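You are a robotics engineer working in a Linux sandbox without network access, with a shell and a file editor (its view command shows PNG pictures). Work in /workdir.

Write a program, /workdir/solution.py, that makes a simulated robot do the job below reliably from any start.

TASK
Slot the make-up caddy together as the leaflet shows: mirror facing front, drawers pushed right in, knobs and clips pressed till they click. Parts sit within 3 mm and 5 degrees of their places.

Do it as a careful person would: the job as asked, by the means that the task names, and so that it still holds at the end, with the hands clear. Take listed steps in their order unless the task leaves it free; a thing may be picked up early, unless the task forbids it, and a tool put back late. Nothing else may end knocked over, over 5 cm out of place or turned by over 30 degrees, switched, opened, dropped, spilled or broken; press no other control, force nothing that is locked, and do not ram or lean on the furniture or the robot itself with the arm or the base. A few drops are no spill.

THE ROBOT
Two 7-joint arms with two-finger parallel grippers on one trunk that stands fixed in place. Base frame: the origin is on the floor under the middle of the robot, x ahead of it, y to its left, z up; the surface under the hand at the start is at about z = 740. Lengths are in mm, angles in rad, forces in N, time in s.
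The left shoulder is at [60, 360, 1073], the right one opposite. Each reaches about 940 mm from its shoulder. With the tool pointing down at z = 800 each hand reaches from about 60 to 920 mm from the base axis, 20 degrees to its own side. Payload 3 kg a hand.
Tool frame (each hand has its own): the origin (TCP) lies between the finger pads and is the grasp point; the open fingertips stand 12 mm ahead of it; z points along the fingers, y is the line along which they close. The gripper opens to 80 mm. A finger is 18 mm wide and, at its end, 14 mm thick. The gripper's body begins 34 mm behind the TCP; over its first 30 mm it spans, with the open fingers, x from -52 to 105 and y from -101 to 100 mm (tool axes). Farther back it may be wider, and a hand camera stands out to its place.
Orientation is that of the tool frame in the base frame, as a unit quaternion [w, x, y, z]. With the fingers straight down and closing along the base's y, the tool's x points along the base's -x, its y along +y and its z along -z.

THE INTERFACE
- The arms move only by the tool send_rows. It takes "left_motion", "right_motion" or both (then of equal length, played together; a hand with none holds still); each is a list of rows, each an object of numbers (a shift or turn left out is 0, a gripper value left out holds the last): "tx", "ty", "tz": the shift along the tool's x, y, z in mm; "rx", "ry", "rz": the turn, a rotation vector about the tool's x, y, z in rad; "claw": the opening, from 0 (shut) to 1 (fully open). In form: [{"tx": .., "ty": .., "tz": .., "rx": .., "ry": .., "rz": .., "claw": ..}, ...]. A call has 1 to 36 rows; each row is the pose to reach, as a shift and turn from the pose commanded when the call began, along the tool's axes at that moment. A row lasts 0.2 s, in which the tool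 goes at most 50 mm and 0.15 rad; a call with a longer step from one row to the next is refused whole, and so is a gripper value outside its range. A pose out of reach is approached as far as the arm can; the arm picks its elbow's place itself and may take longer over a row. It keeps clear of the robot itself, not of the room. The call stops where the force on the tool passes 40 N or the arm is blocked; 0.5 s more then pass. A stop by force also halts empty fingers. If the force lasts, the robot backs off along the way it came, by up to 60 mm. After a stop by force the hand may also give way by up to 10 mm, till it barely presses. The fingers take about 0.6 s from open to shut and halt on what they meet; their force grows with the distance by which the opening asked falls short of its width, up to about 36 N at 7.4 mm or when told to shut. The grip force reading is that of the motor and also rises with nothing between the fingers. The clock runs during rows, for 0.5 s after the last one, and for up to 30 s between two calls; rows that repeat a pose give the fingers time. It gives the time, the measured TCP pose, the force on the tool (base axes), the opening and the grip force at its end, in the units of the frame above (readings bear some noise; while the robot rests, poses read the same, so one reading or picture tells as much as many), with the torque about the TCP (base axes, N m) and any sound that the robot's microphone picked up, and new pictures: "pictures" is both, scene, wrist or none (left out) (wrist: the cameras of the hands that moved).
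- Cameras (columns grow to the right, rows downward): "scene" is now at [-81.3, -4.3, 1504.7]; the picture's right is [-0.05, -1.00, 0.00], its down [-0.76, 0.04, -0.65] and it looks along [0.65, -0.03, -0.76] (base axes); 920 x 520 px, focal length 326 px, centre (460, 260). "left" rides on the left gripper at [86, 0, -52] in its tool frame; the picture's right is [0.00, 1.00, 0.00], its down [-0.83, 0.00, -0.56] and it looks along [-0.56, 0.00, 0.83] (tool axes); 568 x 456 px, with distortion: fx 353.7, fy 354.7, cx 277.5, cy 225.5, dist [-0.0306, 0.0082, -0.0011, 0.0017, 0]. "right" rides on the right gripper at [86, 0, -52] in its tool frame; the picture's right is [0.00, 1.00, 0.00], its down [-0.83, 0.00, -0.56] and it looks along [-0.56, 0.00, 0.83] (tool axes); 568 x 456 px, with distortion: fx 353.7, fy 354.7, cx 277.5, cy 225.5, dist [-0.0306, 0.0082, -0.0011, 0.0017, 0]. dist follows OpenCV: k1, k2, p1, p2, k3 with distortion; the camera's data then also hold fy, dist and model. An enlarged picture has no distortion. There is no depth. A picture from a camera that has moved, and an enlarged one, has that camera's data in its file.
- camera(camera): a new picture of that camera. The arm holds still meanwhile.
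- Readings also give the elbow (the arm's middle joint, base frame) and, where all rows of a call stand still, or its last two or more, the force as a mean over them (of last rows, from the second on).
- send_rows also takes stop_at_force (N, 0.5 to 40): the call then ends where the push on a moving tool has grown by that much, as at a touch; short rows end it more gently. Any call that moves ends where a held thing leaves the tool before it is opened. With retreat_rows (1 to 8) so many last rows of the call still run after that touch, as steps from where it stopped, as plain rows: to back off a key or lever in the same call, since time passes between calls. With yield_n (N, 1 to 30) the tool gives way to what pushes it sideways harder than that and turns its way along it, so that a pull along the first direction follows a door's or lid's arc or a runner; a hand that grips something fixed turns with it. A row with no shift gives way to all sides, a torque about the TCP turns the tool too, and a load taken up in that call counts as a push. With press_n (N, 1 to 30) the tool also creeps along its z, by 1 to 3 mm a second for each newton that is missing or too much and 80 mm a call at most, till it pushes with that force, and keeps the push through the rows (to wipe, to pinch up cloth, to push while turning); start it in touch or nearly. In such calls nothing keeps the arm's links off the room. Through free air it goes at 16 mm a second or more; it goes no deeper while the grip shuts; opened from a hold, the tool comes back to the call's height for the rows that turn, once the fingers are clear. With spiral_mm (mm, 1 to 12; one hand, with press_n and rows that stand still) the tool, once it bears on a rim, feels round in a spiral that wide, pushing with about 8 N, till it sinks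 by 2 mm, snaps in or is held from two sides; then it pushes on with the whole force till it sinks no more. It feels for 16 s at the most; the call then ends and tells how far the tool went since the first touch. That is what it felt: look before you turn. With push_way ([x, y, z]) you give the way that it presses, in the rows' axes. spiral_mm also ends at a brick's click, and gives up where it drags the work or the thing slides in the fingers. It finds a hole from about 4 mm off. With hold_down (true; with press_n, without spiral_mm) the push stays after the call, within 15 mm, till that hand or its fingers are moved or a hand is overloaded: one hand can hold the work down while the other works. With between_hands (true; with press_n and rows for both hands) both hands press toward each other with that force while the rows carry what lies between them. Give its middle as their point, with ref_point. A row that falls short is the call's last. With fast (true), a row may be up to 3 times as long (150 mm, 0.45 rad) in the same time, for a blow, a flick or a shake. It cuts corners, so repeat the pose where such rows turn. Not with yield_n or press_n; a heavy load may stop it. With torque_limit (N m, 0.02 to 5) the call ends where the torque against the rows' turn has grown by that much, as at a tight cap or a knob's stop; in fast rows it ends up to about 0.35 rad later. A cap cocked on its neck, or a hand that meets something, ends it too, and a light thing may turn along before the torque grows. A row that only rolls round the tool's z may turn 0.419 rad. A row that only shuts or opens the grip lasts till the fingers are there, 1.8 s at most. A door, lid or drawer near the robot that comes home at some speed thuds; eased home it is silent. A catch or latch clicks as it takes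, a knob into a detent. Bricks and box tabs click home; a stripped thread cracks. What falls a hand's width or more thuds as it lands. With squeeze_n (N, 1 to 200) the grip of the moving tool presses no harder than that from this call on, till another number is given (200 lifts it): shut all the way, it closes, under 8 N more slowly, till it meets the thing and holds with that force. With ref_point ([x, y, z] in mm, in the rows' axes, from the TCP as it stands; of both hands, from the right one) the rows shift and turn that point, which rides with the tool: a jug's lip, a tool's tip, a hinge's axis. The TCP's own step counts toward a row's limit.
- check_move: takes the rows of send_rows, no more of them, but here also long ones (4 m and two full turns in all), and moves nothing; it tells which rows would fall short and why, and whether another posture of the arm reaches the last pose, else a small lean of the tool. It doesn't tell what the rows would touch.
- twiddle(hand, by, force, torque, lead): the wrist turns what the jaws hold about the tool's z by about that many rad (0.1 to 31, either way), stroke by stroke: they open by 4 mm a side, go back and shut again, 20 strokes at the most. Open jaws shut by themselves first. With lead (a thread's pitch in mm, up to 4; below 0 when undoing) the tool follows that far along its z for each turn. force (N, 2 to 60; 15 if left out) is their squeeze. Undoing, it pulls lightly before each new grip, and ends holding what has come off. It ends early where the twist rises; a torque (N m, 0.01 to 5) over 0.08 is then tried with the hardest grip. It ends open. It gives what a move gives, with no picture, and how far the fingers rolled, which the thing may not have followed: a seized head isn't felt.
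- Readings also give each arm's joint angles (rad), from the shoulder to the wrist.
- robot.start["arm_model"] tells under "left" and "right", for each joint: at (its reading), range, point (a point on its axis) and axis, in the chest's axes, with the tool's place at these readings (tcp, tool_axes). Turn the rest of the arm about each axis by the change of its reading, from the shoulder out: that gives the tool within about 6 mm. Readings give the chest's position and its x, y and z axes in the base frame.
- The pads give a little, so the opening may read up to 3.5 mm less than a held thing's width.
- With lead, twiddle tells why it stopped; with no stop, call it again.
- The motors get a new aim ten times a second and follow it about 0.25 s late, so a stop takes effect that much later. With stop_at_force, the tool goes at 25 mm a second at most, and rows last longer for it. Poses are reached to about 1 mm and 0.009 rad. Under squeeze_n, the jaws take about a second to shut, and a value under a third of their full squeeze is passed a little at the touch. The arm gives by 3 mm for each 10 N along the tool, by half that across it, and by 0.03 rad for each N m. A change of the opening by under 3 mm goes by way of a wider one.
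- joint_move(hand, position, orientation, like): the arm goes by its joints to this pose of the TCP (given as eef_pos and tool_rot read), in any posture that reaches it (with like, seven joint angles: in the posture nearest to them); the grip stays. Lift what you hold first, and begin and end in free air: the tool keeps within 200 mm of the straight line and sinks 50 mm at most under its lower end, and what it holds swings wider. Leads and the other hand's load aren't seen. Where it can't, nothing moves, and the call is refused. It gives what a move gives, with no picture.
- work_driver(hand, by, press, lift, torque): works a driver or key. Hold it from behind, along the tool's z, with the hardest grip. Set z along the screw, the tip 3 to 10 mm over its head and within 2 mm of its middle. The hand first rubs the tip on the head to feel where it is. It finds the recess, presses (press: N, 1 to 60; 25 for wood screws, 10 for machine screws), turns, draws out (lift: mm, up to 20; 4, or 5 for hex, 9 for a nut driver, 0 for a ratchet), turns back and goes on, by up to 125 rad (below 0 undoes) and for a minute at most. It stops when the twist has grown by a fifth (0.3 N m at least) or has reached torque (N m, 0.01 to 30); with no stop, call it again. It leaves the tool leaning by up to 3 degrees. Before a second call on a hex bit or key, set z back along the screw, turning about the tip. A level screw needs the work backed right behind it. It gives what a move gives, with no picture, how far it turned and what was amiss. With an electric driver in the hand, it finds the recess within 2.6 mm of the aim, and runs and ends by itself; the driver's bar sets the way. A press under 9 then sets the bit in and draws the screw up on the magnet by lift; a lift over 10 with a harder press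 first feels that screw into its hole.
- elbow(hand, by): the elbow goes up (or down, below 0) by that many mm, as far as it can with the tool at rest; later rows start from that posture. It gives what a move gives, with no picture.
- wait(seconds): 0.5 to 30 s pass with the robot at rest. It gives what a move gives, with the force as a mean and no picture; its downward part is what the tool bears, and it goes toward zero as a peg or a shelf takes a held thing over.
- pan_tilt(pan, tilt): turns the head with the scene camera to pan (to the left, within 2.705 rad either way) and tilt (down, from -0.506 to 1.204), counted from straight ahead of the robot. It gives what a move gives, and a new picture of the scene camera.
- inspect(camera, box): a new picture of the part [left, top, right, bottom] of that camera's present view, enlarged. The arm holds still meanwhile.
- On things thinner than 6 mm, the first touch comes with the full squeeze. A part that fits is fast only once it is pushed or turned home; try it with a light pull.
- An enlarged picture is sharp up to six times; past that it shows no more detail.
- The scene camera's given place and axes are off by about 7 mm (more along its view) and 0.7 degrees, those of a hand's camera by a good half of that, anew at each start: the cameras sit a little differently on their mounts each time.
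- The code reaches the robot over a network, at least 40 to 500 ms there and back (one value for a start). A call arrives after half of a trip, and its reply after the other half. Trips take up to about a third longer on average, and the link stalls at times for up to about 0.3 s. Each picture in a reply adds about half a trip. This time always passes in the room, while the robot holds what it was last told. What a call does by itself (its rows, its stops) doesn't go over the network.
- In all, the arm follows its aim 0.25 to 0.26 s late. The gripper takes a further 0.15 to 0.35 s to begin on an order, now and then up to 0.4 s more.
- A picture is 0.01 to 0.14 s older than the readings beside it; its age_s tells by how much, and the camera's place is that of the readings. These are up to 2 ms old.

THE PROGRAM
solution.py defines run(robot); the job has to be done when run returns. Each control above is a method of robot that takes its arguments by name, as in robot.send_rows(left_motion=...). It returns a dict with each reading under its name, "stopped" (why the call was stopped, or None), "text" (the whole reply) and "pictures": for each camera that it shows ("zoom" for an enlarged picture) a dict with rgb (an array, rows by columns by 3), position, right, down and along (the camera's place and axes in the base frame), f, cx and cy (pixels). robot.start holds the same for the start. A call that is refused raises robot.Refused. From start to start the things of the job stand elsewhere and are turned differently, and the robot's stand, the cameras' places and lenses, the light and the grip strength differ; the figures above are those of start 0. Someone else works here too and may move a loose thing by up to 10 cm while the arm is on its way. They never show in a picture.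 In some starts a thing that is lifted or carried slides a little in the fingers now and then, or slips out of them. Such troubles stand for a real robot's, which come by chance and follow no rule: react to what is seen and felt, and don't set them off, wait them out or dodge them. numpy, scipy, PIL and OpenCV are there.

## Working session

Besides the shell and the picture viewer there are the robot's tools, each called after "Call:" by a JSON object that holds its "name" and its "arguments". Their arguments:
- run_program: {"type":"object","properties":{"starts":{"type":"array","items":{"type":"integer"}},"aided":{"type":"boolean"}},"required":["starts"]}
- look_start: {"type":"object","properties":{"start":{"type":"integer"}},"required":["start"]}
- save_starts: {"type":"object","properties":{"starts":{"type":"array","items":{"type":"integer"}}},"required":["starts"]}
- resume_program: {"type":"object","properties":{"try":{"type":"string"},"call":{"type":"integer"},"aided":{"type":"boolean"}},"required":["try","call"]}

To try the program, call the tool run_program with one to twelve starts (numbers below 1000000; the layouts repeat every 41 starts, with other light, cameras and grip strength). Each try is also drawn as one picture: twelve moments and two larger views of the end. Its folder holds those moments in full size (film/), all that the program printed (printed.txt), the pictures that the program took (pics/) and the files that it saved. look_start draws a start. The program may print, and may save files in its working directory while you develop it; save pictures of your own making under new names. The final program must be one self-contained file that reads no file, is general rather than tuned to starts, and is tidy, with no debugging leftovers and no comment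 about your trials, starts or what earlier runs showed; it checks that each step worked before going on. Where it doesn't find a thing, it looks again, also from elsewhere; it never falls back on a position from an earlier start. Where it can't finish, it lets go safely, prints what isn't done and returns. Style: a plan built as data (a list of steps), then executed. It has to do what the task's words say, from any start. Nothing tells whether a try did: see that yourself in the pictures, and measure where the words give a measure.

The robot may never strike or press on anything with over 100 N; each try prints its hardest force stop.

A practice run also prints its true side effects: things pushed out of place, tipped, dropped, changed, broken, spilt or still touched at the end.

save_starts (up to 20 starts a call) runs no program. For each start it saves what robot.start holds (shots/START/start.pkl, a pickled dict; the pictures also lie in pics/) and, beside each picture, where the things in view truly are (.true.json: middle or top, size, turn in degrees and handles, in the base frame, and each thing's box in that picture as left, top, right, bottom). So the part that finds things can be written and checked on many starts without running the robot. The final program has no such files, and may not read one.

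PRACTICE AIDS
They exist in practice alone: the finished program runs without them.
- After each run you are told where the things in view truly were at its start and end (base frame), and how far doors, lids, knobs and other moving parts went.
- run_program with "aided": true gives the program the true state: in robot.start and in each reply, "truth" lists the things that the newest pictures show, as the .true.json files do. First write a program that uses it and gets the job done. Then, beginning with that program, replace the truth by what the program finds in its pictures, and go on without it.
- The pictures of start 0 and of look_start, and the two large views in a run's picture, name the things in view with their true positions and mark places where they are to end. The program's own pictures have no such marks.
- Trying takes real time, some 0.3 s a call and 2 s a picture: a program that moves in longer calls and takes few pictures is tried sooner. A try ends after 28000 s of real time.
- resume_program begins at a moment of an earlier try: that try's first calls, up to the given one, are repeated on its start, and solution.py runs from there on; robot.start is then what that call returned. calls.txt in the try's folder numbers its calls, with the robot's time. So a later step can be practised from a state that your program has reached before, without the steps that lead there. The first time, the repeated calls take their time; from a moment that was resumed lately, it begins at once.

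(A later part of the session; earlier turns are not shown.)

```bash
cd /workdir && cat src/60_survey.py src/70_take.py src/75_turn.py src/77_room.py
```

```text
# ---------------------------------------------------------------------- getting to know the bench

LARGE_THINGS = {'base': BASE, 'lower drawer': DRAWER, 'upper drawer': DRAWER, 'cup': CUP,
                'shelf': SHELF, 'window board': WINDOW_BOARD}
SMALL_THINGS = {'left clip': CLIP, 'right clip': CLIP, 'lower knob': KNOB, 'upper knob': KNOB}


def racked(bench):
    """The racks and the parts that stand in them."""
    return [body for name, *_ in RACKS for body in bench.riders(bench[name])]


def set_racks(bench, pose):
    bench.racks = pose
    for name, _, local, _ in RACKS:
        bench[name].pose = pose @ local
    bench.surroundings = [Body(name, Shape(None, [solid], step=0), pose) for name, solid in SURROUNDINGS]


def levelled(pose, z):
    return frame(*pose[:2, 3], z, rz=heading(pose))


def find_racks(bench):
    """Slides the racks' colours over the whole table, then fits their edges."""
    for hand in bench.hands:
        hand.line(raised(hand.pose, max(TABLE_LEVEL + 330 - hand.pose[2, 3], 1)))
        bench.park(hand)
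    for name, shape, _, parts in RACKS:
        bench.things[name] = Body(name, shape)
        bench.things.update({part: Body(part, form, pose, bench[name]) for part, form, pose in parts})
    grid = twist([(x, y, TABLE_LEVEL, 0, 0, turn) for x in range(550, 1050, 10) for y in range(-400, 300, 10)
                  for turn in (-12, -6, 0, 6, 12)])
    group = racked(bench)
    for pan in (0, -.4, .4):
        picture = bench.robot.pan_tilt(pan=pan, tilt=.85)['pictures']['scene']
        bench.head = Camera('scene', bench.robot, picture, np.eye(4))
        set_racks(bench, grid[0])
        view = View(picture, bench.head.mount)
        set_racks(bench, grid[colour_match(view, group, grid @ RACKS[0][2]).argmax()])
        view = bench.head_picture(padded(np.vstack([body.points for body in group]), 25))
        guess = Guess(group, (8, 8, 5, .5, .5, 2))
        if fit([guess], [view], group) > .45:
            seen = guess.motion(guess.step) @ bench.racks
            set_racks(bench, levelled(seen, TABLE_LEVEL))
            bench.head.mount = bench.racks @ inv(seen) @ bench.head.mount
            bench.head.balance(bench.head_picture(bench['left post wall'].points), bench['left post wall'], group)
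            return
    raise Trouble('the racks with the parts were not found')


def sight_base(bench, hand):
    """The base as the hand's camera sees it from several sides: tool poses and the base in the camera's frame."""
    base, sightings = bench['base'], []
    ahead = np.degrees(np.arctan2(*(base.middle - hand.arm.points[0])[1::-1]))
    for turn, slope in ((0, 56), (-70, 45), (-35, 80), (70, 45), (35, 70), (0, 36)):
        view = bench.look(hand, base.points, headings=[ahead + turn * f for f in (1, .75, .5)],
                          slopes=(slope,), distances=(260, 320))
        if view and fit([Guess([base], (7, 7, 4, .5, .5, 1.5))], [view], bench.scene) > .55:
            if not sightings:
                hand.camera.balance(view, base, bench.scene)
            sightings.append((hand.pose, inv(view.pose) @ base.pose))
        elif view:
            bench.locate([base], base.middle, 280)
            sightings = []
    return sightings


def calibrate(bench):
    """Finds how the cameras really sit on the hands: every view of the base must put it in the same place."""
    base, hands = bench['base'], bench.hands
    corners = np.array([(x, y, 0) for x in (-90, 90) for y in (-50, 50)])
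    for _ in range(3):
        sightings = [sight_base(bench, hand) for hand in hands]
        start = levelled(base.pose, TABLE_LEVEL + 12)

        def misfit(steps):
            *mounts, shift = twist(steps.reshape(3, 6))
            off = [place(tool @ hand.camera.mount @ mount @ seen, corners) - place(start @ shift, corners)
                   for hand, mount, some in zip(hands, mounts, sightings) for tool, seen in some]
            return np.r_[np.ravel(off) / .4, steps / np.r_[4, 4, 5, .6, .6, .6, 4, 4, 5, .6, .6, .6, 50, 50, 3, .03, .03, 20]]

        result = least_squares(misfit, np.zeros(18))
        if min(map(len, sightings)) >= 4 and np.std(result.fun[:-18]) * .4 < .6:
            for hand, step in zip(hands, result.x.reshape(3, 6)):
                hand.camera.mount = hand.camera.mount @ twist(step)
            base.pose = start @ twist(result.x[12:])
            return
    raise Trouble('the hand cameras could not be calibrated')


def survey(bench):
    """Finds every thing, and brings the three cameras into agreement."""
    find_racks(bench)
    bench.things.update({name: Body(name, shape) for name, shape in {**LARGE_THINGS, **SMALL_THINGS}.items()})
    bench.locate([bench['base']], place(bench.racks, (-280, 0, 0)), 300)
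    calibrate(bench)
    group = racked(bench)
    views = [bench.look(hand, np.vstack([body.points for body in bench.riders(bench[name])]), distances=(330,))
             for hand, name in ((bench.right, 'back rack'), (bench.left, 'wall rack'))]
    guess = Guess(group, (10, 10, 1, .05, .05, 1))
    if not all(views) or fit([guess], views, bench.scene) < .5:
        raise Trouble('the racks were not seen from near by')
    seen = guess.motion(guess.step) @ bench.racks
    bench.head.mount = seen @ inv(bench.racks) @ bench.head.mount
    set_racks(bench, levelled(seen, bench['base'].pose[2, 3] - 12))
    bench.locate([bench[name] for name in LARGE_THINGS if name != 'base'], place(bench.racks, (-200, 0, 0)), 400)
    bench.locate([bench[name] for name in SMALL_THINGS], place(bench.racks, (-130, 0, 0)), 170)


# ---------------------------------------------------------------------- taking a part

@dataclass
class Grasp:
    pose: np.ndarray        # of the tool, in the part's frame
    width: float
    opening: float          # of the fingers as they come and go
    cost: float
    turn: float             # about the part's z; the part is the same when turned by that
    lean: float             # how far a board tips in its rack as the fingers shut
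    leeway: float = 2.      # how far off the width may be

    def seat(self, part):
        """The part's pose as this grasp takes it."""
        foot = part.shape.low[2] + 8
        return part.pose @ frame(z=foot, rx=self.lean) @ frame(z=-foot, rz=self.turn)


def grips(spots, tilts, width=5., yaw=0., back=0., spare=12., turns=(0,), leans=(0,)):
    """Grasps from above at the spots, closing along the part's y turned by yaw, tilted about that line and drawn
    back along the fingers. Earlier spots and tilts are preferred."""
    return [Grasp(backed(frame(*spot, ry=tilt, rz=yaw) @ frame(ry=180, rz=spin), back),
                  width, width + spare + 2.5 * abs(lean), .15 * (i + j) + .3 * abs(lean), turn, lean)
            for (i, spot), (j, tilt), spin, turn, lean
            in itertools.product(enumerate(spots), enumerate(tilts), (0, 180), turns, leans)]


def touches(spots, tilts, yaw=0.):
    """Like grips, but with the shut fingers' tips on the spots."""
    return grips(spots, tilts, width=0, yaw=yaw, back=TIP, spare=0)


def best_grasp(bench, hand, part, grasps, later, along=()):
    """The merit of the grasp that leaves most room and suits the arm best, and that grasp.
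    It has to suit the part's later poses too; along are the bodies that move along to there."""
    taking = np.array([[backed(g.seat(part) @ g.pose, d) for d in (70, 25, 0)] for g in grasps])
    using = np.array([[pose @ g.pose for pose in later] + [backed(later[-1] @ g.pose, d) for d in (30, 70)] for g in grasps])
    poses = np.concatenate([taking, using], 1)
    legs = [poses] if np.allclose(later[0], part.pose) else [taking, using]
    joints, awkward = (np.concatenate(results, 1) for results in zip(*map(hand.arm.follow, legs)))
    bounds = -np.array([g.cost for g in grasps]) - .8 * awkward.max(1)
    stages = (slice(0, 3), bench.obstacles(hand, [part])), (slice(3, None), bench.obstacles(hand, [part, *along]))
    best = -np.inf, None
    for k in np.argsort(-bounds):
        if bounds[k] <= best[0]:
            break
        room = 5
        for stage, obstacles in stages:
            if room > .7:
                room = min(room, *hand.clearance(poses[k, stage], joints[k, stage], obstacles, 5, grasps[k].opening))
        if room > .7:
            best = max(best, (bounds[k] - (5 - room) ** 2 / 3, grasps[k]), key=lambda rated: rated[0])
    return best


def recheck(bench, part, views):
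    """Fits a part that stands in a rack or on the table to new pictures, and tells whether it is still there."""
    if part.parent:
        fit([Guess(bench.riders(part.parent), (2, 2, .7, .1, .1, .3))], views, bench.scene)
        guess = Guess([part], (1, .6, .4, 1, .3, .4), part.pose)
    else:
        guess = Guess([part], (3, 3, 1, 2, 2, 3))
    return fit([guess], views, bench.scene) > .55


def grip(bench, hand, part, grasps, later, along=()):
    """Grips the part in a way that also suits its later poses."""
    for _ in range(4):
        grasp = best_grasp(bench, hand, part, grasps, later, along)[1]
        if not grasp:
            raise Trouble(f'there is no room to grip the {part.name}')
        before = part.middle
        bench.travel(hand, backed(grasp.seat(part) @ grasp.pose, 70))
        hand.spread(max(grasp.opening, 50))
        if not recheck(bench, part, [hand.picture(padded(part.points, 15))]):
            bench.locate([part], part.middle)
            continue
        if np.linalg.norm(part.middle - before) > 6:
            continue
        goal = grasp.seat(part) @ grasp.pose
        hand.spread(grasp.opening)
        hand.line(backed(goal, 22))
        if hand.line(goal, pace=4, stop_at_force=8):
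            hand.spread(0)
            if abs(hand.opening + .5 - grasp.width) < grasp.leeway:
                part.parent, part.local = hand, inv(grasp.pose)
                hand.load, hand.grasp, hand.heard = part, grasp, ''
                return
            hand.spread(grasp.opening)
        hand.line(backed(goal, 60), pace=8)
    raise Trouble(f'the {part.name} could not be gripped')


def take(bench, hand, part, grasps, later):
    """Grips the part and lifts it clear."""
    holder = part.parent
    grip(bench, hand, part, grasps, later)
    up = part.pose[:3, 2] if hand.grasp.lean else np.array([0, 0, 1.])
    if not hand.line(shifted(hand.aimed, 28 * up), pace=4, stop_at_force=12):
        hand.ease()
        let_go(hand, holder)
        raise Trouble(f'the {part.name} is stuck')


def let_go(hand, onto):
    part, hand.load = hand.load, None
    part.ride_on(onto)
    hand.spread(hand.grasp.opening)
    hand.line(backed(hand.aimed, 25), pace=5)
    hand.line(backed(hand.aimed, 45))


# ---------------------------------------------------------------------- turning the caddy

WORK_SPOT = np.array([485., -65.])      # where both hands get at the caddy well, its front to the right
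BASE_RIM = BASE.skin[BASE.skin[:, 2] == -4]


def choose_site(bench, movable=()):
    """The place nearest to the work spot that is free of all but the movable shapes."""
    base = bench['base']
    sites = twist([(x, y, base.pose[2, 3], 0, 0, 0) for x in range(455, 520, 10) for y in range(-145, 10, 10)])
    others = [body for body in bench.scene if body not in bench.riders(base) and body.shape not in movable]
    cost = np.linalg.norm(sites[:, :2, 3] - WORK_SPOT, axis=1) + 8 * (25 - room_for(BASE_RIM, sites, others, 25))
    return sites[cost.argmin()]


def sliding_way(bench, site):
    """Poses of the base on a short and free way over the table to the site."""
    base, dice = bench['base'], np.random.default_rng(0)
    others = [body for body in bench.scene if body not in bench.riders(base)]
    start, end = np.r_[base.pose[:2, 3], heading(base.pose)], np.r_[site[:2, 3], 0]
    ways = []
    for count in range(400):
        end[2] = count % 2 * np.sign(start[2]) * 360
        stops = [start + f * (end - start) + np.r_[dice.normal(size=2) * count / 6, 0]
                 for f in np.sort(dice.choice([0, dice.random(), 1], 2))]
        corners = np.array([start, *stops, end])
        lengths = np.linalg.norm(np.diff(corners, axis=0) * [1, 1, 2.4], axis=1)
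        steps = np.vstack([np.linspace(a, b, int(n / 12) + 2)[1:] for a, b, n in zip(corners, corners[1:], lengths)])
        poses = twist(np.c_[steps[:, :2], np.tile([site[2, 3], 0, 0], (len(steps), 1)), steps[:, 2]])
        room = room_for(BASE_RIM, np.array([base.pose, *poses]), others, 25)
        wanted = np.minimum(room[0] + 3 * np.arange(len(room)), min(room[-1], 20))
        if bench.work_area(poses[:, :3, 3] - [130, 0, 0]).all():
            ways.append((lengths.sum() + 150 * np.maximum(wanted - room, 0).max(), poses))
    if not ways:
        raise Trouble('there is no way to slide the base')
    return min(ways, key=lambda way: way[0])[1]


def turn_caddy(bench, handle, grasps):
    """Slides the base to its site by a wall that stands in it, with as many grips as the wrist needs."""
    base, handle, site = bench['base'], bench[handle], choose_site(bench)
    for _ in range(5):
        distance, angle = gap(base.pose, site)
        if distance < 8 and angle < 3:
            return
        whole_way, caddy = sliding_way(bench, site), bench.riders(base)
        for share, hand in itertools.product((1, .6, .3), bench.hands):
            way = whole_way[:int(np.ceil(share * len(whole_way)))]
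            later = [handle.pose, *thinned(way, 12) @ handle.local]
            if best_grasp(bench, hand, handle, grasps, later, caddy)[1]:
                break
        bench.park(hand.other)
        grip(bench, hand, handle, grasps, later, caddy)
        held = inv(base.pose) @ hand.aimed
        hand.line(*(way @ held), pace=5, stop_at_force=15)
        base.pose = levelled(hand.pose @ inv(held), base.pose[2, 3])
        let_go(hand, base)
        view = bench.look(hand, base.points, distances=(300,))
        if not view or fit([Guess(caddy, ON_TABLE * [3, 3, 1, 1, 1, 4])], [view], bench.scene) < .55:
            bench.locate([base], base.middle)
    raise Trouble('the base could not be turned to its site')


# ---------------------------------------------------------------------- making room

ALL_ROUND = range(0, 360, 15)
TURNS = (0, 45, -45, 90, -90, 135, -135, 180)
KNOB_GRASPS = (grips([(0, 0, 14)], (54, 35), 14, yaw=90, back=6, turns=ALL_ROUND)
               + grips([(0, 0, 13)], (66, 56, 80), 14, yaw=90, back=9, turns=(90, 270)))
CLIP_GRASPS = grips([(0, 0, 15.5)], (0, 15, -15, 30, -30), 25, yaw=90, turns=(0, 180))
AWKWARD = -7        # a grasp of less merit is worth the trouble of moving the thing first
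FRONT_LANE = Shape(None, [block(-90, 90, -230, -64, -12, 50)], step=0)      # where the drawers are lined up
REAR_LANE = Shape(None, [block(-100, 100, 64, 250, 50, 100)], step=0)       # where a hand backs the caddy

MOVABLE = (KNOB, CLIP, CUP, DRAWER)


def loose_things(bench):
    return [body for body in bench.scene if body.shape in MOVABLE and not body.parent]


def on_its_head(shape, pose):
    return shape is KNOB and pose[2, 2] < -.9


def ways_to_move(thing, level):
    """Grasps for moving a loose thing, each set with its pose over a spot as it is let go, and as it then lies."""
    spot = frame(*thing.middle[:2], min(thing.points[:, 2]))
    if on_its_head(thing.shape, thing.pose):
        yield (grips([(0, 0, .5)], (145, 135, 157), 12, yaw=90, back=8, turns=ALL_ROUND),
               frame(z=8, rx=108) @ frame(z=-14.5), frame(y=14.5, z=6.5, ry=88, rz=-90))
    if thing.shape is CUP:
        grasps = grips([(0, 0, 96)], (0, 20, -20), 38) + grips([(0, 0, 96)], (0, 20, -20), 48, yaw=90)
    elif thing.shape is DRAWER:
        grasps = (grips([(43.25, 0, 31), (-43.25, 0, 31)], (0, 20, -20), 3.5, yaw=90)
                  + grips([(0, 48.25, 31)], (0, 20, -20), 3.5))
    else:
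        grasps = []
        for yaw in range(0, 180, 15):
            width = np.ptp(place(inv(spot @ frame(rz=yaw)), thing.points)[:, 1])
            height = max(np.ptp(thing.points[:, 2]) * (thing.pose[2, 3] > level + 20), 15)
            for grasp in grips([(0, 0, height)], (0, 15, -15, 30, -30), width, yaw):
                grasps.append(replace(grasp, pose=inv(thing.pose) @ spot @ grasp.pose, cost=grasp.cost + width / 8 - 1.5,
                                      leeway=width - 8))
    yield grasps, inv(spot) @ thing.pose, inv(spot) @ thing.pose


def merit(bench, job, part=None):
    """How well the job's part, or a twin of it, can be taken and set in as things stand, and by which hand."""
    part, path = part or bench[job.part], job.path(bench['base'].pose)
    loose = [body for body in loose_things(bench) if body.name != part.name]
    if part.shape is DRAWER and room_for(part.shape.skin, np.array(path[:2]), loose, 5).min() < 4:
        return -np.inf, ''
    return max((best_grasp(bench, getattr(bench, hand), part, job.grasps, path)[0], hand) for hand in job.hands)


def finished(bench, site):
    """The bench as it will be with the boards and drawers in the caddy at the site."""
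    future = bench.imagined({'base': site})
    future.things.update({name: Body(name, bench[name].shape, job.home, future['base'])
                          for name, job in bench.jobs.items() if bench[name].shape not in (KNOB, CLIP, CUP)})
    return future


def free_spots(bench, hand, thing, site):
    """Places on the table that suit the hand and have room all round, the best first."""
    others = [body for body in {*bench.scene, *finished(bench, site).scene} if body.name != thing.name]
    others += [Body('lane', lane, site) for lane in (FRONT_LANE, REAR_LANE)[:1 + (thing.shape is CUP)]]
    spots = twist([(x, hand.side * y, bench.racks[2, 3], 0, 0, 0) for x in range(390, 740, 20) for y in range(40, 400, 20)])
    spots = spots[bench.work_area(spots[:, :3, 3] + [-60, hand.side * (60 if hand.side > 0 else 130), 0])]
    room = np.minimum(room_for(np.array([[0, 0, 8.]]), spots, others, 200) - thing.shape.size / 2 + 75,
                      room_for(np.array([[0, 0, 80.]]), spots, others, 200))
    wish = (450, hand.side * (300 if hand.name in bench.jobs[thing.name].hands else 100))
    cost = np.linalg.norm(spots[:, :2, 3] - wish, axis=1) + 8 * np.maximum(115 - room, 0)
    for _ in range(4):
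        spot = spots[cost.argmin()]
        yield spot
        cost[np.linalg.norm(spots[:, :3, 3] - spot[:3, 3], axis=1) < 60] = np.inf


def moves(bench, thing, site):
    """Ways to put a loose thing elsewhere: hand, grasps, its pose as it is let go and as it then lies."""
    hands = sorted(bench.hands, key=lambda hand: hand.name not in bench.jobs[thing.name].hands)
    for (grasps, *poses), hand in itertools.product(ways_to_move(thing, bench.racks[2, 3]), hands):
        taking = best_grasp(bench, hand, thing, grasps, [thing.pose])[0]
        if np.isfinite(taking):
            for spot, turn in itertools.product(free_spots(bench, hand, thing, site), TURNS):
                goal, lying = (spot @ frame(rz=turn) @ pose for pose in poses)
                if best_grasp(bench, hand, thing, grasps, [raised(goal, 40), goal])[0] > min(taking - 1, -4):
                    yield hand, grasps, goal, lying


def set_aside(bench, thing, site):
    """Puts a loose thing where it is out of the way and good to take. Tells whether there was a way to."""
    future, best = finished(bench, site), None
    for hand, grasps, goal, lying in moves(bench, thing, site):
        if merit(future.imagined({thing.name: lying}), bench.jobs[thing.name])[0] > AWKWARD:
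            best = hand, grasps, goal
            break
        if not best and gap(goal, thing.pose)[0] > 70:
            best = hand, grasps, goal
        if on_its_head(thing.shape, lying):
            break
    if best:
        hand, grasps, goal = best
        take(bench, hand, thing, grasps, [raised(goal, 40), goal])
        put_down(bench, hand, goal)
        bench.locate([thing], goal[:3, 3], 80)
    return bool(best)


def put_down(bench, hand, goal):
    tool = goal @ inv(hand.load.local)
    bench.travel(hand, raised(tool, 40))
    hand.line(raised(tool, 15))
    hand.line(tool, pace=2, stop_at_force=4)
    let_go(hand, None)


def clear_site(bench, turned):
    """Sets aside what lies on the caddy's site, or could not be taken from beside the finished caddy."""
    site = bench['base'].pose if turned else choose_site(bench, movable=MOVABLE)
    for thing in loose_things(bench):
        near = room_for(BASE_RIM, site[None], [thing], 80)[0] < (75 if thing.shape is CUP else 20)
        near |= turned and REAR_LANE.nearness(place(inv(site), thing.points), 20).min() < 20
        small = thing.shape in (KNOB, CLIP) and thing.middle[2] < bench.racks[2, 3] + 20
        if near or small and merit(finished(bench, site), bench.jobs[thing.name])[0] < AWKWARD:
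            set_aside(bench, thing, site)


def make_room(bench, job):
    """Sees to it that the job's part can be taken, and returns the hand for it.
    Of loose parts that are alike, the one that is best to take gets the job's name."""
    part = bench[job.part]
    for _ in range(4):
        loose = sorted(loose_things(bench), key=lambda body: np.linalg.norm(body.middle - part.middle))
        twins = [body for body in loose if body.shape is part.shape] if part in loose else [part]
        (rating, hand), best = max(((merit(bench, job, twin), twin) for twin in twins), key=lambda rated: rated[0])
        if np.isfinite(rating):
            part.local, best.local = best.local, part.local
            return getattr(bench, hand)
        in_the_way = (body for body in loose if body is part or np.isfinite(merit(bench.imagined({body.name: None}), job)[0]))
        if not any(set_aside(bench, body, bench['base'].pose) for body in in_the_way):
            break
    raise Trouble(f'there is no room to grip the {part.name}')
```

```bash
cd /workdir && cat src/80_set.py src/90_plan.py
```

```text
# ---------------------------------------------------------------------- setting a part in

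IN_HAND = np.array([2, .3, 2, .4, 2, .4])       # how a part may be off between the pads, along the tool's axes
ON_TABLE = np.array([1.5, 1.5, .4, .05, .05, .6])
IN_PLACE = np.array([.5, .5, .4, .7, .7, .3])


@dataclass
class Job:
    """How one part gets to its place. Offsets are (x, y, z and turns) from home, in the caddy's frame."""
    part: str
    hands: tuple
    home: np.ndarray
    grasps: list
    approach: list          # offsets on the way to the last one, at which the part is lined up
    entry: tuple = ()       # offsets from there on to where it is let go, if that is not home
    mates: tuple = ()       # the parts it has to meet, if not just the base
    way: tuple = (0, 0, -1)
    force: float = 8.
    pushes: tuple = ()      # how the fingertips can push it home
    backstop: tuple = ()    # how the other hand backs the back board meanwhile
    clicks: bool = False

    def pose(self, offset):
        """The part's pose in the caddy's frame at that offset."""
        return frame(*(self.home[:3, 3] + offset[:3]), *offset[3:]) @ frame(*-self.home[:3, 3]) @ self.home

    @property
    def last(self):
        return self.entry[-1] if self.entry else (0, 0, 0)

    def path(self, caddy):
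        """The part's poses on its way into the caddy."""
        return [caddy @ self.pose(offset) for offset in (*self.approach, *self.entry, self.last)]


def see_caddy(bench, views):
    """Fits the caddy to the views, and looks for it anew if it is not in them."""
    base = bench['base']
    if track(bench.riders(base), ON_TABLE, (6, 6, 1, 1, 1, 6), views, bench.scene) < .55:
        raise Trouble('the caddy is not where it was')


def sight(bench, hand, job, views):
    """Fits the held part and the caddy to the views. Returns the frame that the part has to be brought to."""
    part, base = hand.load, bench['base']
    mates = [bench[name] for name in job.mates]
    see_caddy(bench, views)
    if track([part], IN_HAND, (3, 1, 3, 1, 3, 1), views, bench.scene, hand.pose) < .45:
        raise Trouble(f'the {part.name} is not seen in the hand')
    refine([Guess([part], IN_HAND / 2, hand.pose), Guess([b for b in bench.riders(base) if b not in mates], ON_TABLE / 2)]
           + [Guess([mate], IN_PLACE, base.pose @ frame(*bench.jobs[mate.name].home[:3, 3])) for mate in mates],
           views, bench.scene)
    offsets = []
    for mate in mates:
        nearest = mate.shape.skin[part.shape.nearness(place(inv(part.pose) @ mate.pose, mate.shape.skin), 200).argmin()]
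        offsets.append(place(mate.pose, nearest) - place(base.pose @ bench.jobs[mate.name].home, nearest))
    return shifted(base.pose, np.mean(offsets, 0)) if mates else base.pose


def post_observer(bench, hand, points, poses):
    """Brings the other hand's camera to where it sees the points across this hand's line of sight, while this
    hand is at the first of the poses. It stays out of the way of all the poses."""
    joints = hand.arm.follow(np.array([[hand.pose, *poses]]), hand.joints[None])[0][0, 1:]
    stages = [hand.bodies(pose, posture) for pose, posture in zip(poses, joints)]
    middle = points.mean(0)
    own = unit((poses[0] @ hand.camera.mount)[:3, 3] - middle)

    def across(eye):
        return np.linalg.norm(np.cross(unit(eye - middle), own)) + .3 * abs(unit(eye - middle) @ poses[0][:3, 1])

    pose = bench.vantage(hand.other, points, slopes=(22, 35, 48), distances=(290, 380),
                         avoid=sum(stages, hand.bodies()), screens=stages[0], merit=across)
    if pose is None:
        raise Trouble('there is no place to watch from')
    if gap(pose, hand.other.pose)[0] > 5:
        bench.travel(hand.other, pose)
    hand.other.spread(FULL_OPENING)


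def both_views(bench, hand, part):
    """Pictures of the part and the caddy by both hands, and a close one of a small part."""
    points = padded(np.vstack([part.points, bench['base'].points]), 8)
    views = [hand.picture(points), hand.other.picture(points)]
    if part.shape.size < 50:
        views.append(hand.other.picture(padded(part.points, 45)))
    return views


def reach_for(bench, hand, part, touching, way, later):
    """Brings the shut fingers to 12 mm short of the part. Returns the pose, in its frame, at which they touch it."""
    touch = best_grasp(bench, hand, part, touching, [part.pose, later])[1]
    if not touch:
        raise Trouble(f'there is no room to push on the {part.name}')
    pose = part.pose @ touch.pose
    pose = shifted(pose, -way * ((FINGER.skin * [1, 0, 1] - [0, 0, TIP]) @ (way @ pose[:3, :3])).max())
    start = shifted(pose, -12 * way)
    bench.travel(hand, backed(start, 40))
    hand.spread(0)
    hand.line(start, pace=10)
    return inv(part.pose) @ pose


def draw_back(hand, way):
    hand.line(shifted(hand.pose, -10 * way), pace=4)
    hand.line(backed(hand.aimed, 60))


def feed(hand, goal, way, beyond, force):
    """Takes a part along its way to the goal, aiming so far beyond it. Where it rubs, the hand goes on from
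    where the part has led it."""
    for _ in range(5):
        before = hand.pose
        ran = hand.line(shifted(goal, beyond * way), pace=2, stop_at_force=force)
        missing = (goal - hand.pose)[:3, 3] @ way
        if ran or missing < 2 or (hand.pose - before)[:3, 3] @ way < 2:
            return
        goal = shifted(hand.pose, missing * way)


def press_till_click(hand, way):
    """Presses harder and harder until a click is heard, and tells whether it was."""
    for _ in range(3):
        if 'snap' in hand.heard or -hand.force @ way > 30:
            break
        hand.line(shifted(hand.aimed, 4 * way), pace=1, stop_at_force=8)
    return 'snap' in hand.heard


def enter(bench, hand, job, tool, way):
    """Takes the lined-up part in. Tells whether it got there; if not, it is drawn out again."""
    beyond = 0 if any(job.last) else job.force * (.5 if job.backstop else .3)
    passed = [hand.aimed]
    for pose in map(tool, job.entry[:-1]):
        if not hand.line(pose, pace=2, stop_at_force=job.force):
            break
        passed.append(pose)
    else:
        feed(hand, tool(job.last), way, beyond, job.force)
    missing = (tool(job.last) - hand.pose)[:3, 3]
    arrived = np.linalg.norm(missing - way * min(missing @ way, 0)) < 3
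    if job.clicks:
        arrived = 'snap' in hand.heard or arrived and press_till_click(hand, way)
    if arrived:
        hand.ease()
    else:
        hand.line(*passed[::-1], pace=4)
    return arrived


def set_in(bench, hand, job):
    """Brings the held part to where it is let go."""
    part, base, back_board = hand.load, bench['base'], bench['back board']
    target, lined_up = base.pose, job.approach[-1]

    def tool(offset):
        return target @ job.pose(offset) @ inv(part.local)

    bench.travel(hand, tool(job.approach[0]))
    watched = np.vstack([place(target @ job.pose(offset), thinned(part.shape.skin, count))
                         for offset, count in ((lined_up, 200), (job.last, 100))])
    for attempt in range(3):
        post_observer(bench, hand, watched, [tool(lined_up), tool(job.last), backed(tool(job.last), 70)])
        if not attempt and len(job.approach) > 1:
            target = sight(bench, hand, job, both_views(bench, hand, part))
            hand.line(*map(tool, job.approach), pace=5, stop_at_force=6)
        target = sight(bench, hand, job, both_views(bench, hand, part))
        way = target[:3, :3] @ job.way
        if job.backstop:
            touch = reach_for(bench, hand.other, back_board, job.backstop, -way, back_board.pose)
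            hand.other.line(shifted(back_board.pose @ touch, -3 * way), pace=1, stop_at_force=2)
        hand.trim(tool(lined_up))
        arrived = enter(bench, hand, job, tool, way)
        if job.backstop:
            draw_back(hand.other, -way)
        if arrived:
            if job.backstop:
                base.pose = shifted(base.pose, way * ((hand.pose - tool(job.last))[:3, 3] @ way))
            return
    hand.line(*map(tool, job.approach[::-1]), pace=5, stop_at_force=6)
    raise Trouble(f'the {part.name} does not go in')


def push_home(bench, hand, job):
    """Pushes a part the rest of its way with the fingertips."""
    part, caddy = bench[job.part], bench['base'].pose
    way = caddy[:3, :3] @ job.way
    home = shifted(part.pose, way * ((caddy @ job.home - part.pose)[:3, 3] @ way))
    touch = reach_for(bench, hand, part, job.pushes, way, home)
    hand.line(shifted(home @ touch, (2 + .3 * job.force * abs(way[2])) * way), pace=2, stop_at_force=job.force)
    part.pose = home
    draw_back(hand, way)
    hand.spread(FULL_OPENING)


def misplacement(bench, part, views):
    """How far (mm, degrees) the views show a part in the caddy to be from its home."""
    job, base = bench.jobs[part.name], bench['base']
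    see_caddy(bench, views)
    spread = np.r_[.5 + 2 * np.abs(job.way), .7, .7, .7]
    anchor = frame(*part.middle) @ frame(rz=heading(base.pose))
    support = track([part], spread, (5, 5, 2, 4, 4, 4), views, bench.scene, anchor)
    middle = frame(*part.shape.middle)
    return gap(job.home @ middle, part.local @ middle) if support > .5 else (np.inf, np.inf)


def check(bench, hand, job):
    """Makes sure that a part sits in its place, and pushes it there if it is short of it."""
    part = bench[job.part]
    for _ in range(3):
        distance, angle = misplacement(bench, part, both_views(bench, hand, part))
        if distance < 2.5 and angle < 4:
            print(f'{part.name}: {distance:.1f} mm and {angle:.1f} degrees from its place')
            return
        if job.pushes and np.isfinite(distance):
            push_home(bench, hand, job)
    raise Trouble(f'the {part.name} does not sit right')


def mount(bench, job):
    """Fetches a part, sets it in and checks it. Called again, it goes on from how things stand."""
    part, base = bench[job.part], bench['base']
    if part.parent is base:
        hand = getattr(bench, job.hands[0])
        bench.look(hand, part.points)
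    else:
        hand = part.parent
        if hand not in bench.hands:
            hand = make_room(bench, job)
            take(bench, hand, part, job.grasps, job.path(base.pose))
        with hand.reserved():
            set_in(bench, hand, job)
            let_go(hand, base)
            hand.spread(FULL_OPENING)
    with hand.reserved():
        if job.backstop or not hand.other.camera.faces(hand.other.pose, part.middle):
            post_observer(bench, hand, part.points, [hand.pose])
    check(bench, hand, job)


# ---------------------------------------------------------------------- the plan

LEFT, RIGHT = ('left',), ('right',)
SIDES = {'right': 1, 'left': -1}
POST_WALLS, SIDE_WALLS = ('right post wall', 'left post wall'), ('right side wall', 'left side wall')
POST_GRASPS = grips([(20, 0, 150)], (0, 10, -10))
LEANS = (0, 3, -3)


def post_wall_job(side):
    return Job(f'{side} post wall', LEFT, frame(48.5 * SIDES[side], rz=90), POST_GRASPS,
               [(0, 0, 110), (0, 0, 12)], pushes=touches([(20, 0, 160.5)], (0,), yaw=90))


def side_wall_job(side):
    return Job(f'{side} side wall', LEFT, frame(113.5 * SIDES[side], rz=90),
               grips([(38, 0, 75), (47, 0, 75)], (30, 20)),
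               [(0, 0, 110), (0, 0, 12)], pushes=touches([(40, 0, 84)], (30, 20)))


def back_board_job():
    return Job('back board', RIGHT, frame(y=47),
               grips([(x, 0, 82) for x in (0, 12, -12, 70, -70)], (0, 15, -15, 30, -30, 45, -45), turns=(0, 180), leans=LEANS),
               [(0, 0, 180), (0, 0, 93)], mates=POST_WALLS + SIDE_WALLS, force=12,
               pushes=touches([(12, 0, 84), (-12, 0, 84)], (0,)))


def pocket_front_job(side):
    out = SIDES[side]
    return Job(f'{side} pocket front', LEFT, frame(87.5 * out, -46, rz=90 - 90 * out), grips([(10.5, 0, 48)], (0,)),
               [(3 * out, 0, 110), (3 * out, 0, 55)], [(.3 * out, 0, 55), (0, 0, 4.5)],
               pushes=touches([(11, 0, 44)], (0,)))


def divider_job(side):
    out = SIDES[side]
    return Job(f'{side} divider', LEFT, frame(87.5 * out, rz=90 - 90 * out), grips([(1.5, 0, 64)], (20,)),
               [(3 * out, 0, 175), (3 * out, 0, 73)], [(.3 * out, 0, 73), (0, 0, 0)],
               pushes=touches([(0, 0, 64)], (20,)))


def shelf_job():
    return Job('shelf', RIGHT, frame(0, -3.3, 44),
               grips([(-20.5, -34.75, z) for z in (8, 13.5)], (3,), 25.5, turns=(0, 180)), [(0, -42, 78, 0, 20)],
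               [(0, -42, 24, 0, 20), (0, -42, 20), (0, -42, .7), (0, -36, .7)], POST_WALLS, (0, 1, 0), 8,
               touches([(0, -47.5, 2.5)], (-60, -50), yaw=90))


def window_board_job():
    return Job('window board', RIGHT, frame(0, -7, 89), grips([(0, -39.9, z) for z in (9, 13.5)], (0, 10, -10), 21.75),
               [(0, 0, 100, 0, 20), (0, 0, 31, 0, 20), (0, 0, 28), (0, 0, 11)], mates=POST_WALLS,
               pushes=touches([(0, -39.9, 5)], (0,)))


def drawer_job(which, floor, headroom):
    lift = headroom / 2
    return Job(f'{which} drawer', RIGHT, frame(0, -5.5, floor),
               grips([(x, -27, 33) for x in (43.25, -43.25)], (-30, -20, -38), 3.5, yaw=90),
               [(0, -125, 30), (0, -114, lift)], [(0, -42, lift)], POST_WALLS, (0, 1, 0), 8,
               touches([(0, -50, 24)], (-50, -40, -60), yaw=90))


def knob_job(which, floor):
    level = floor + 18.5
    return Job(f'{which} knob', RIGHT, frame(0, -55.5, level, rx=90),
               KNOB_GRASPS,
               [(0, -40, 0), (0, -14, 0)], mates=(f'{which} drawer',), way=(0, 1, 0), force=20,
               backstop=touches([(0, 2.5, level)], (50, 40, 60), yaw=90), clicks=True)


def mirror_job():
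    return Job('mirror', LEFT, frame(0, 20, 112), grips([(0, 0, 73)], (0, 15, -15, 30, -30, 45, -45), 6, leans=LEANS),
               [(0, 0, 70), (0, 0, 28)], mates=POST_WALLS, force=5, pushes=touches([(0, 0, 74)], (0,)))


def clip_job(side):
    return Job(f'{side} clip', RIGHT + LEFT, frame(48.5 * SIDES[side], 20, 151.8, rz=90),
               CLIP_GRASPS,
               [(0, 0, 50), (0, 0, 16)], mates=(f'{side} post wall',), force=20,
               pushes=touches([(0, -4 * SIDES[side], 12.5)], (0,), yaw=90), clicks=True)


def cup_job():
    return Job('cup', LEFT, frame(-81, 23.5), grips([(-7, 0, 100.5)], (-25, -35), 38, turns=(0, 180)),
               [(-5, 0, 180), (-3, 0, 95)], force=5)


PLAN = [
    ('find the parts', survey),
    ('right post wall', mount, post_wall_job('right')),
    ('clear the site', clear_site, False),
    ('turn the base to the hands', turn_caddy, 'right post wall', POST_GRASPS),
    ('left post wall', mount, post_wall_job('left')),
    ('clear round the caddy', clear_site, True),
    ('right side wall', mount, side_wall_job('right')),
    ('left side wall', mount, side_wall_job('left')),
    ('back board', mount, back_board_job()),
    ('right pocket front', mount, pocket_front_job('right')),
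    ('left pocket front', mount, pocket_front_job('left')),
    ('right divider', mount, divider_job('right')),
    ('left divider', mount, divider_job('left')),
    ('shelf', mount, shelf_job()),
    ('window board', mount, window_board_job()),
    ('lower drawer', mount, drawer_job('lower', 0, 1.8)),
    ('upper drawer', mount, drawer_job('upper', 49, 3)),
    ('lower knob', mount, knob_job('lower', 0)),
    ('upper knob', mount, knob_job('upper', 49)),
    ('mirror', mount, mirror_job()),
    ('right clip', mount, clip_job('right')),
    ('left clip', mount, clip_job('left')),
    ('cup', mount, cup_job()),
]
JOBS = [step[2] for step in PLAN if step[1] is mount]


def regroup(bench):
    """Gets the hands clear after a trouble, and looks where the caddy and any lost things are."""
    for hand in bench.hands:
        hand.line(backed(hand.pose, 30), pace=5, stop_at_force=8)
    for hand in bench.hands:
        bench.park(hand)
    if not bench.things or not all(body.last_seen is not None or body.known for body in bench.things.values()):
        return
    base = bench['base']
    view = base.known and bench.look(bench.left, base.points, distances=(320,))
    if not view or track(bench.riders(base), ON_TABLE, (6, 6, 1, 1, 1, 6), [view], bench.scene) < .55:
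        bench.locate([base], (base.pose if base.known else base.last_seen)[:3, 3])
    for body in bench.things.values():
        if body.local is None:
            bench.locate([body], body.last_seen[:3, 3])


def persist(bench, label, action, *arguments):
    """Carries out one step of the plan, starting it anew after a trouble. Tells whether it is done."""
    for attempt in range(4):
        try:
            if attempt:
                regroup(bench)
            action(bench, *arguments)
            return True
        except Trouble as trouble:
            print(f'{label}: {trouble}.')
    return False


def run(robot):
    bench = Bench(robot, JOBS)
    for index, step in enumerate(PLAN):
        if not persist(bench, *step):
            print('Not done: ' + '; '.join(label for label, *_ in PLAN[index:]) + '.')
            break
    else:
        print('The caddy is assembled.')
    for hand in bench.hands:
        bench.park(hand)
```

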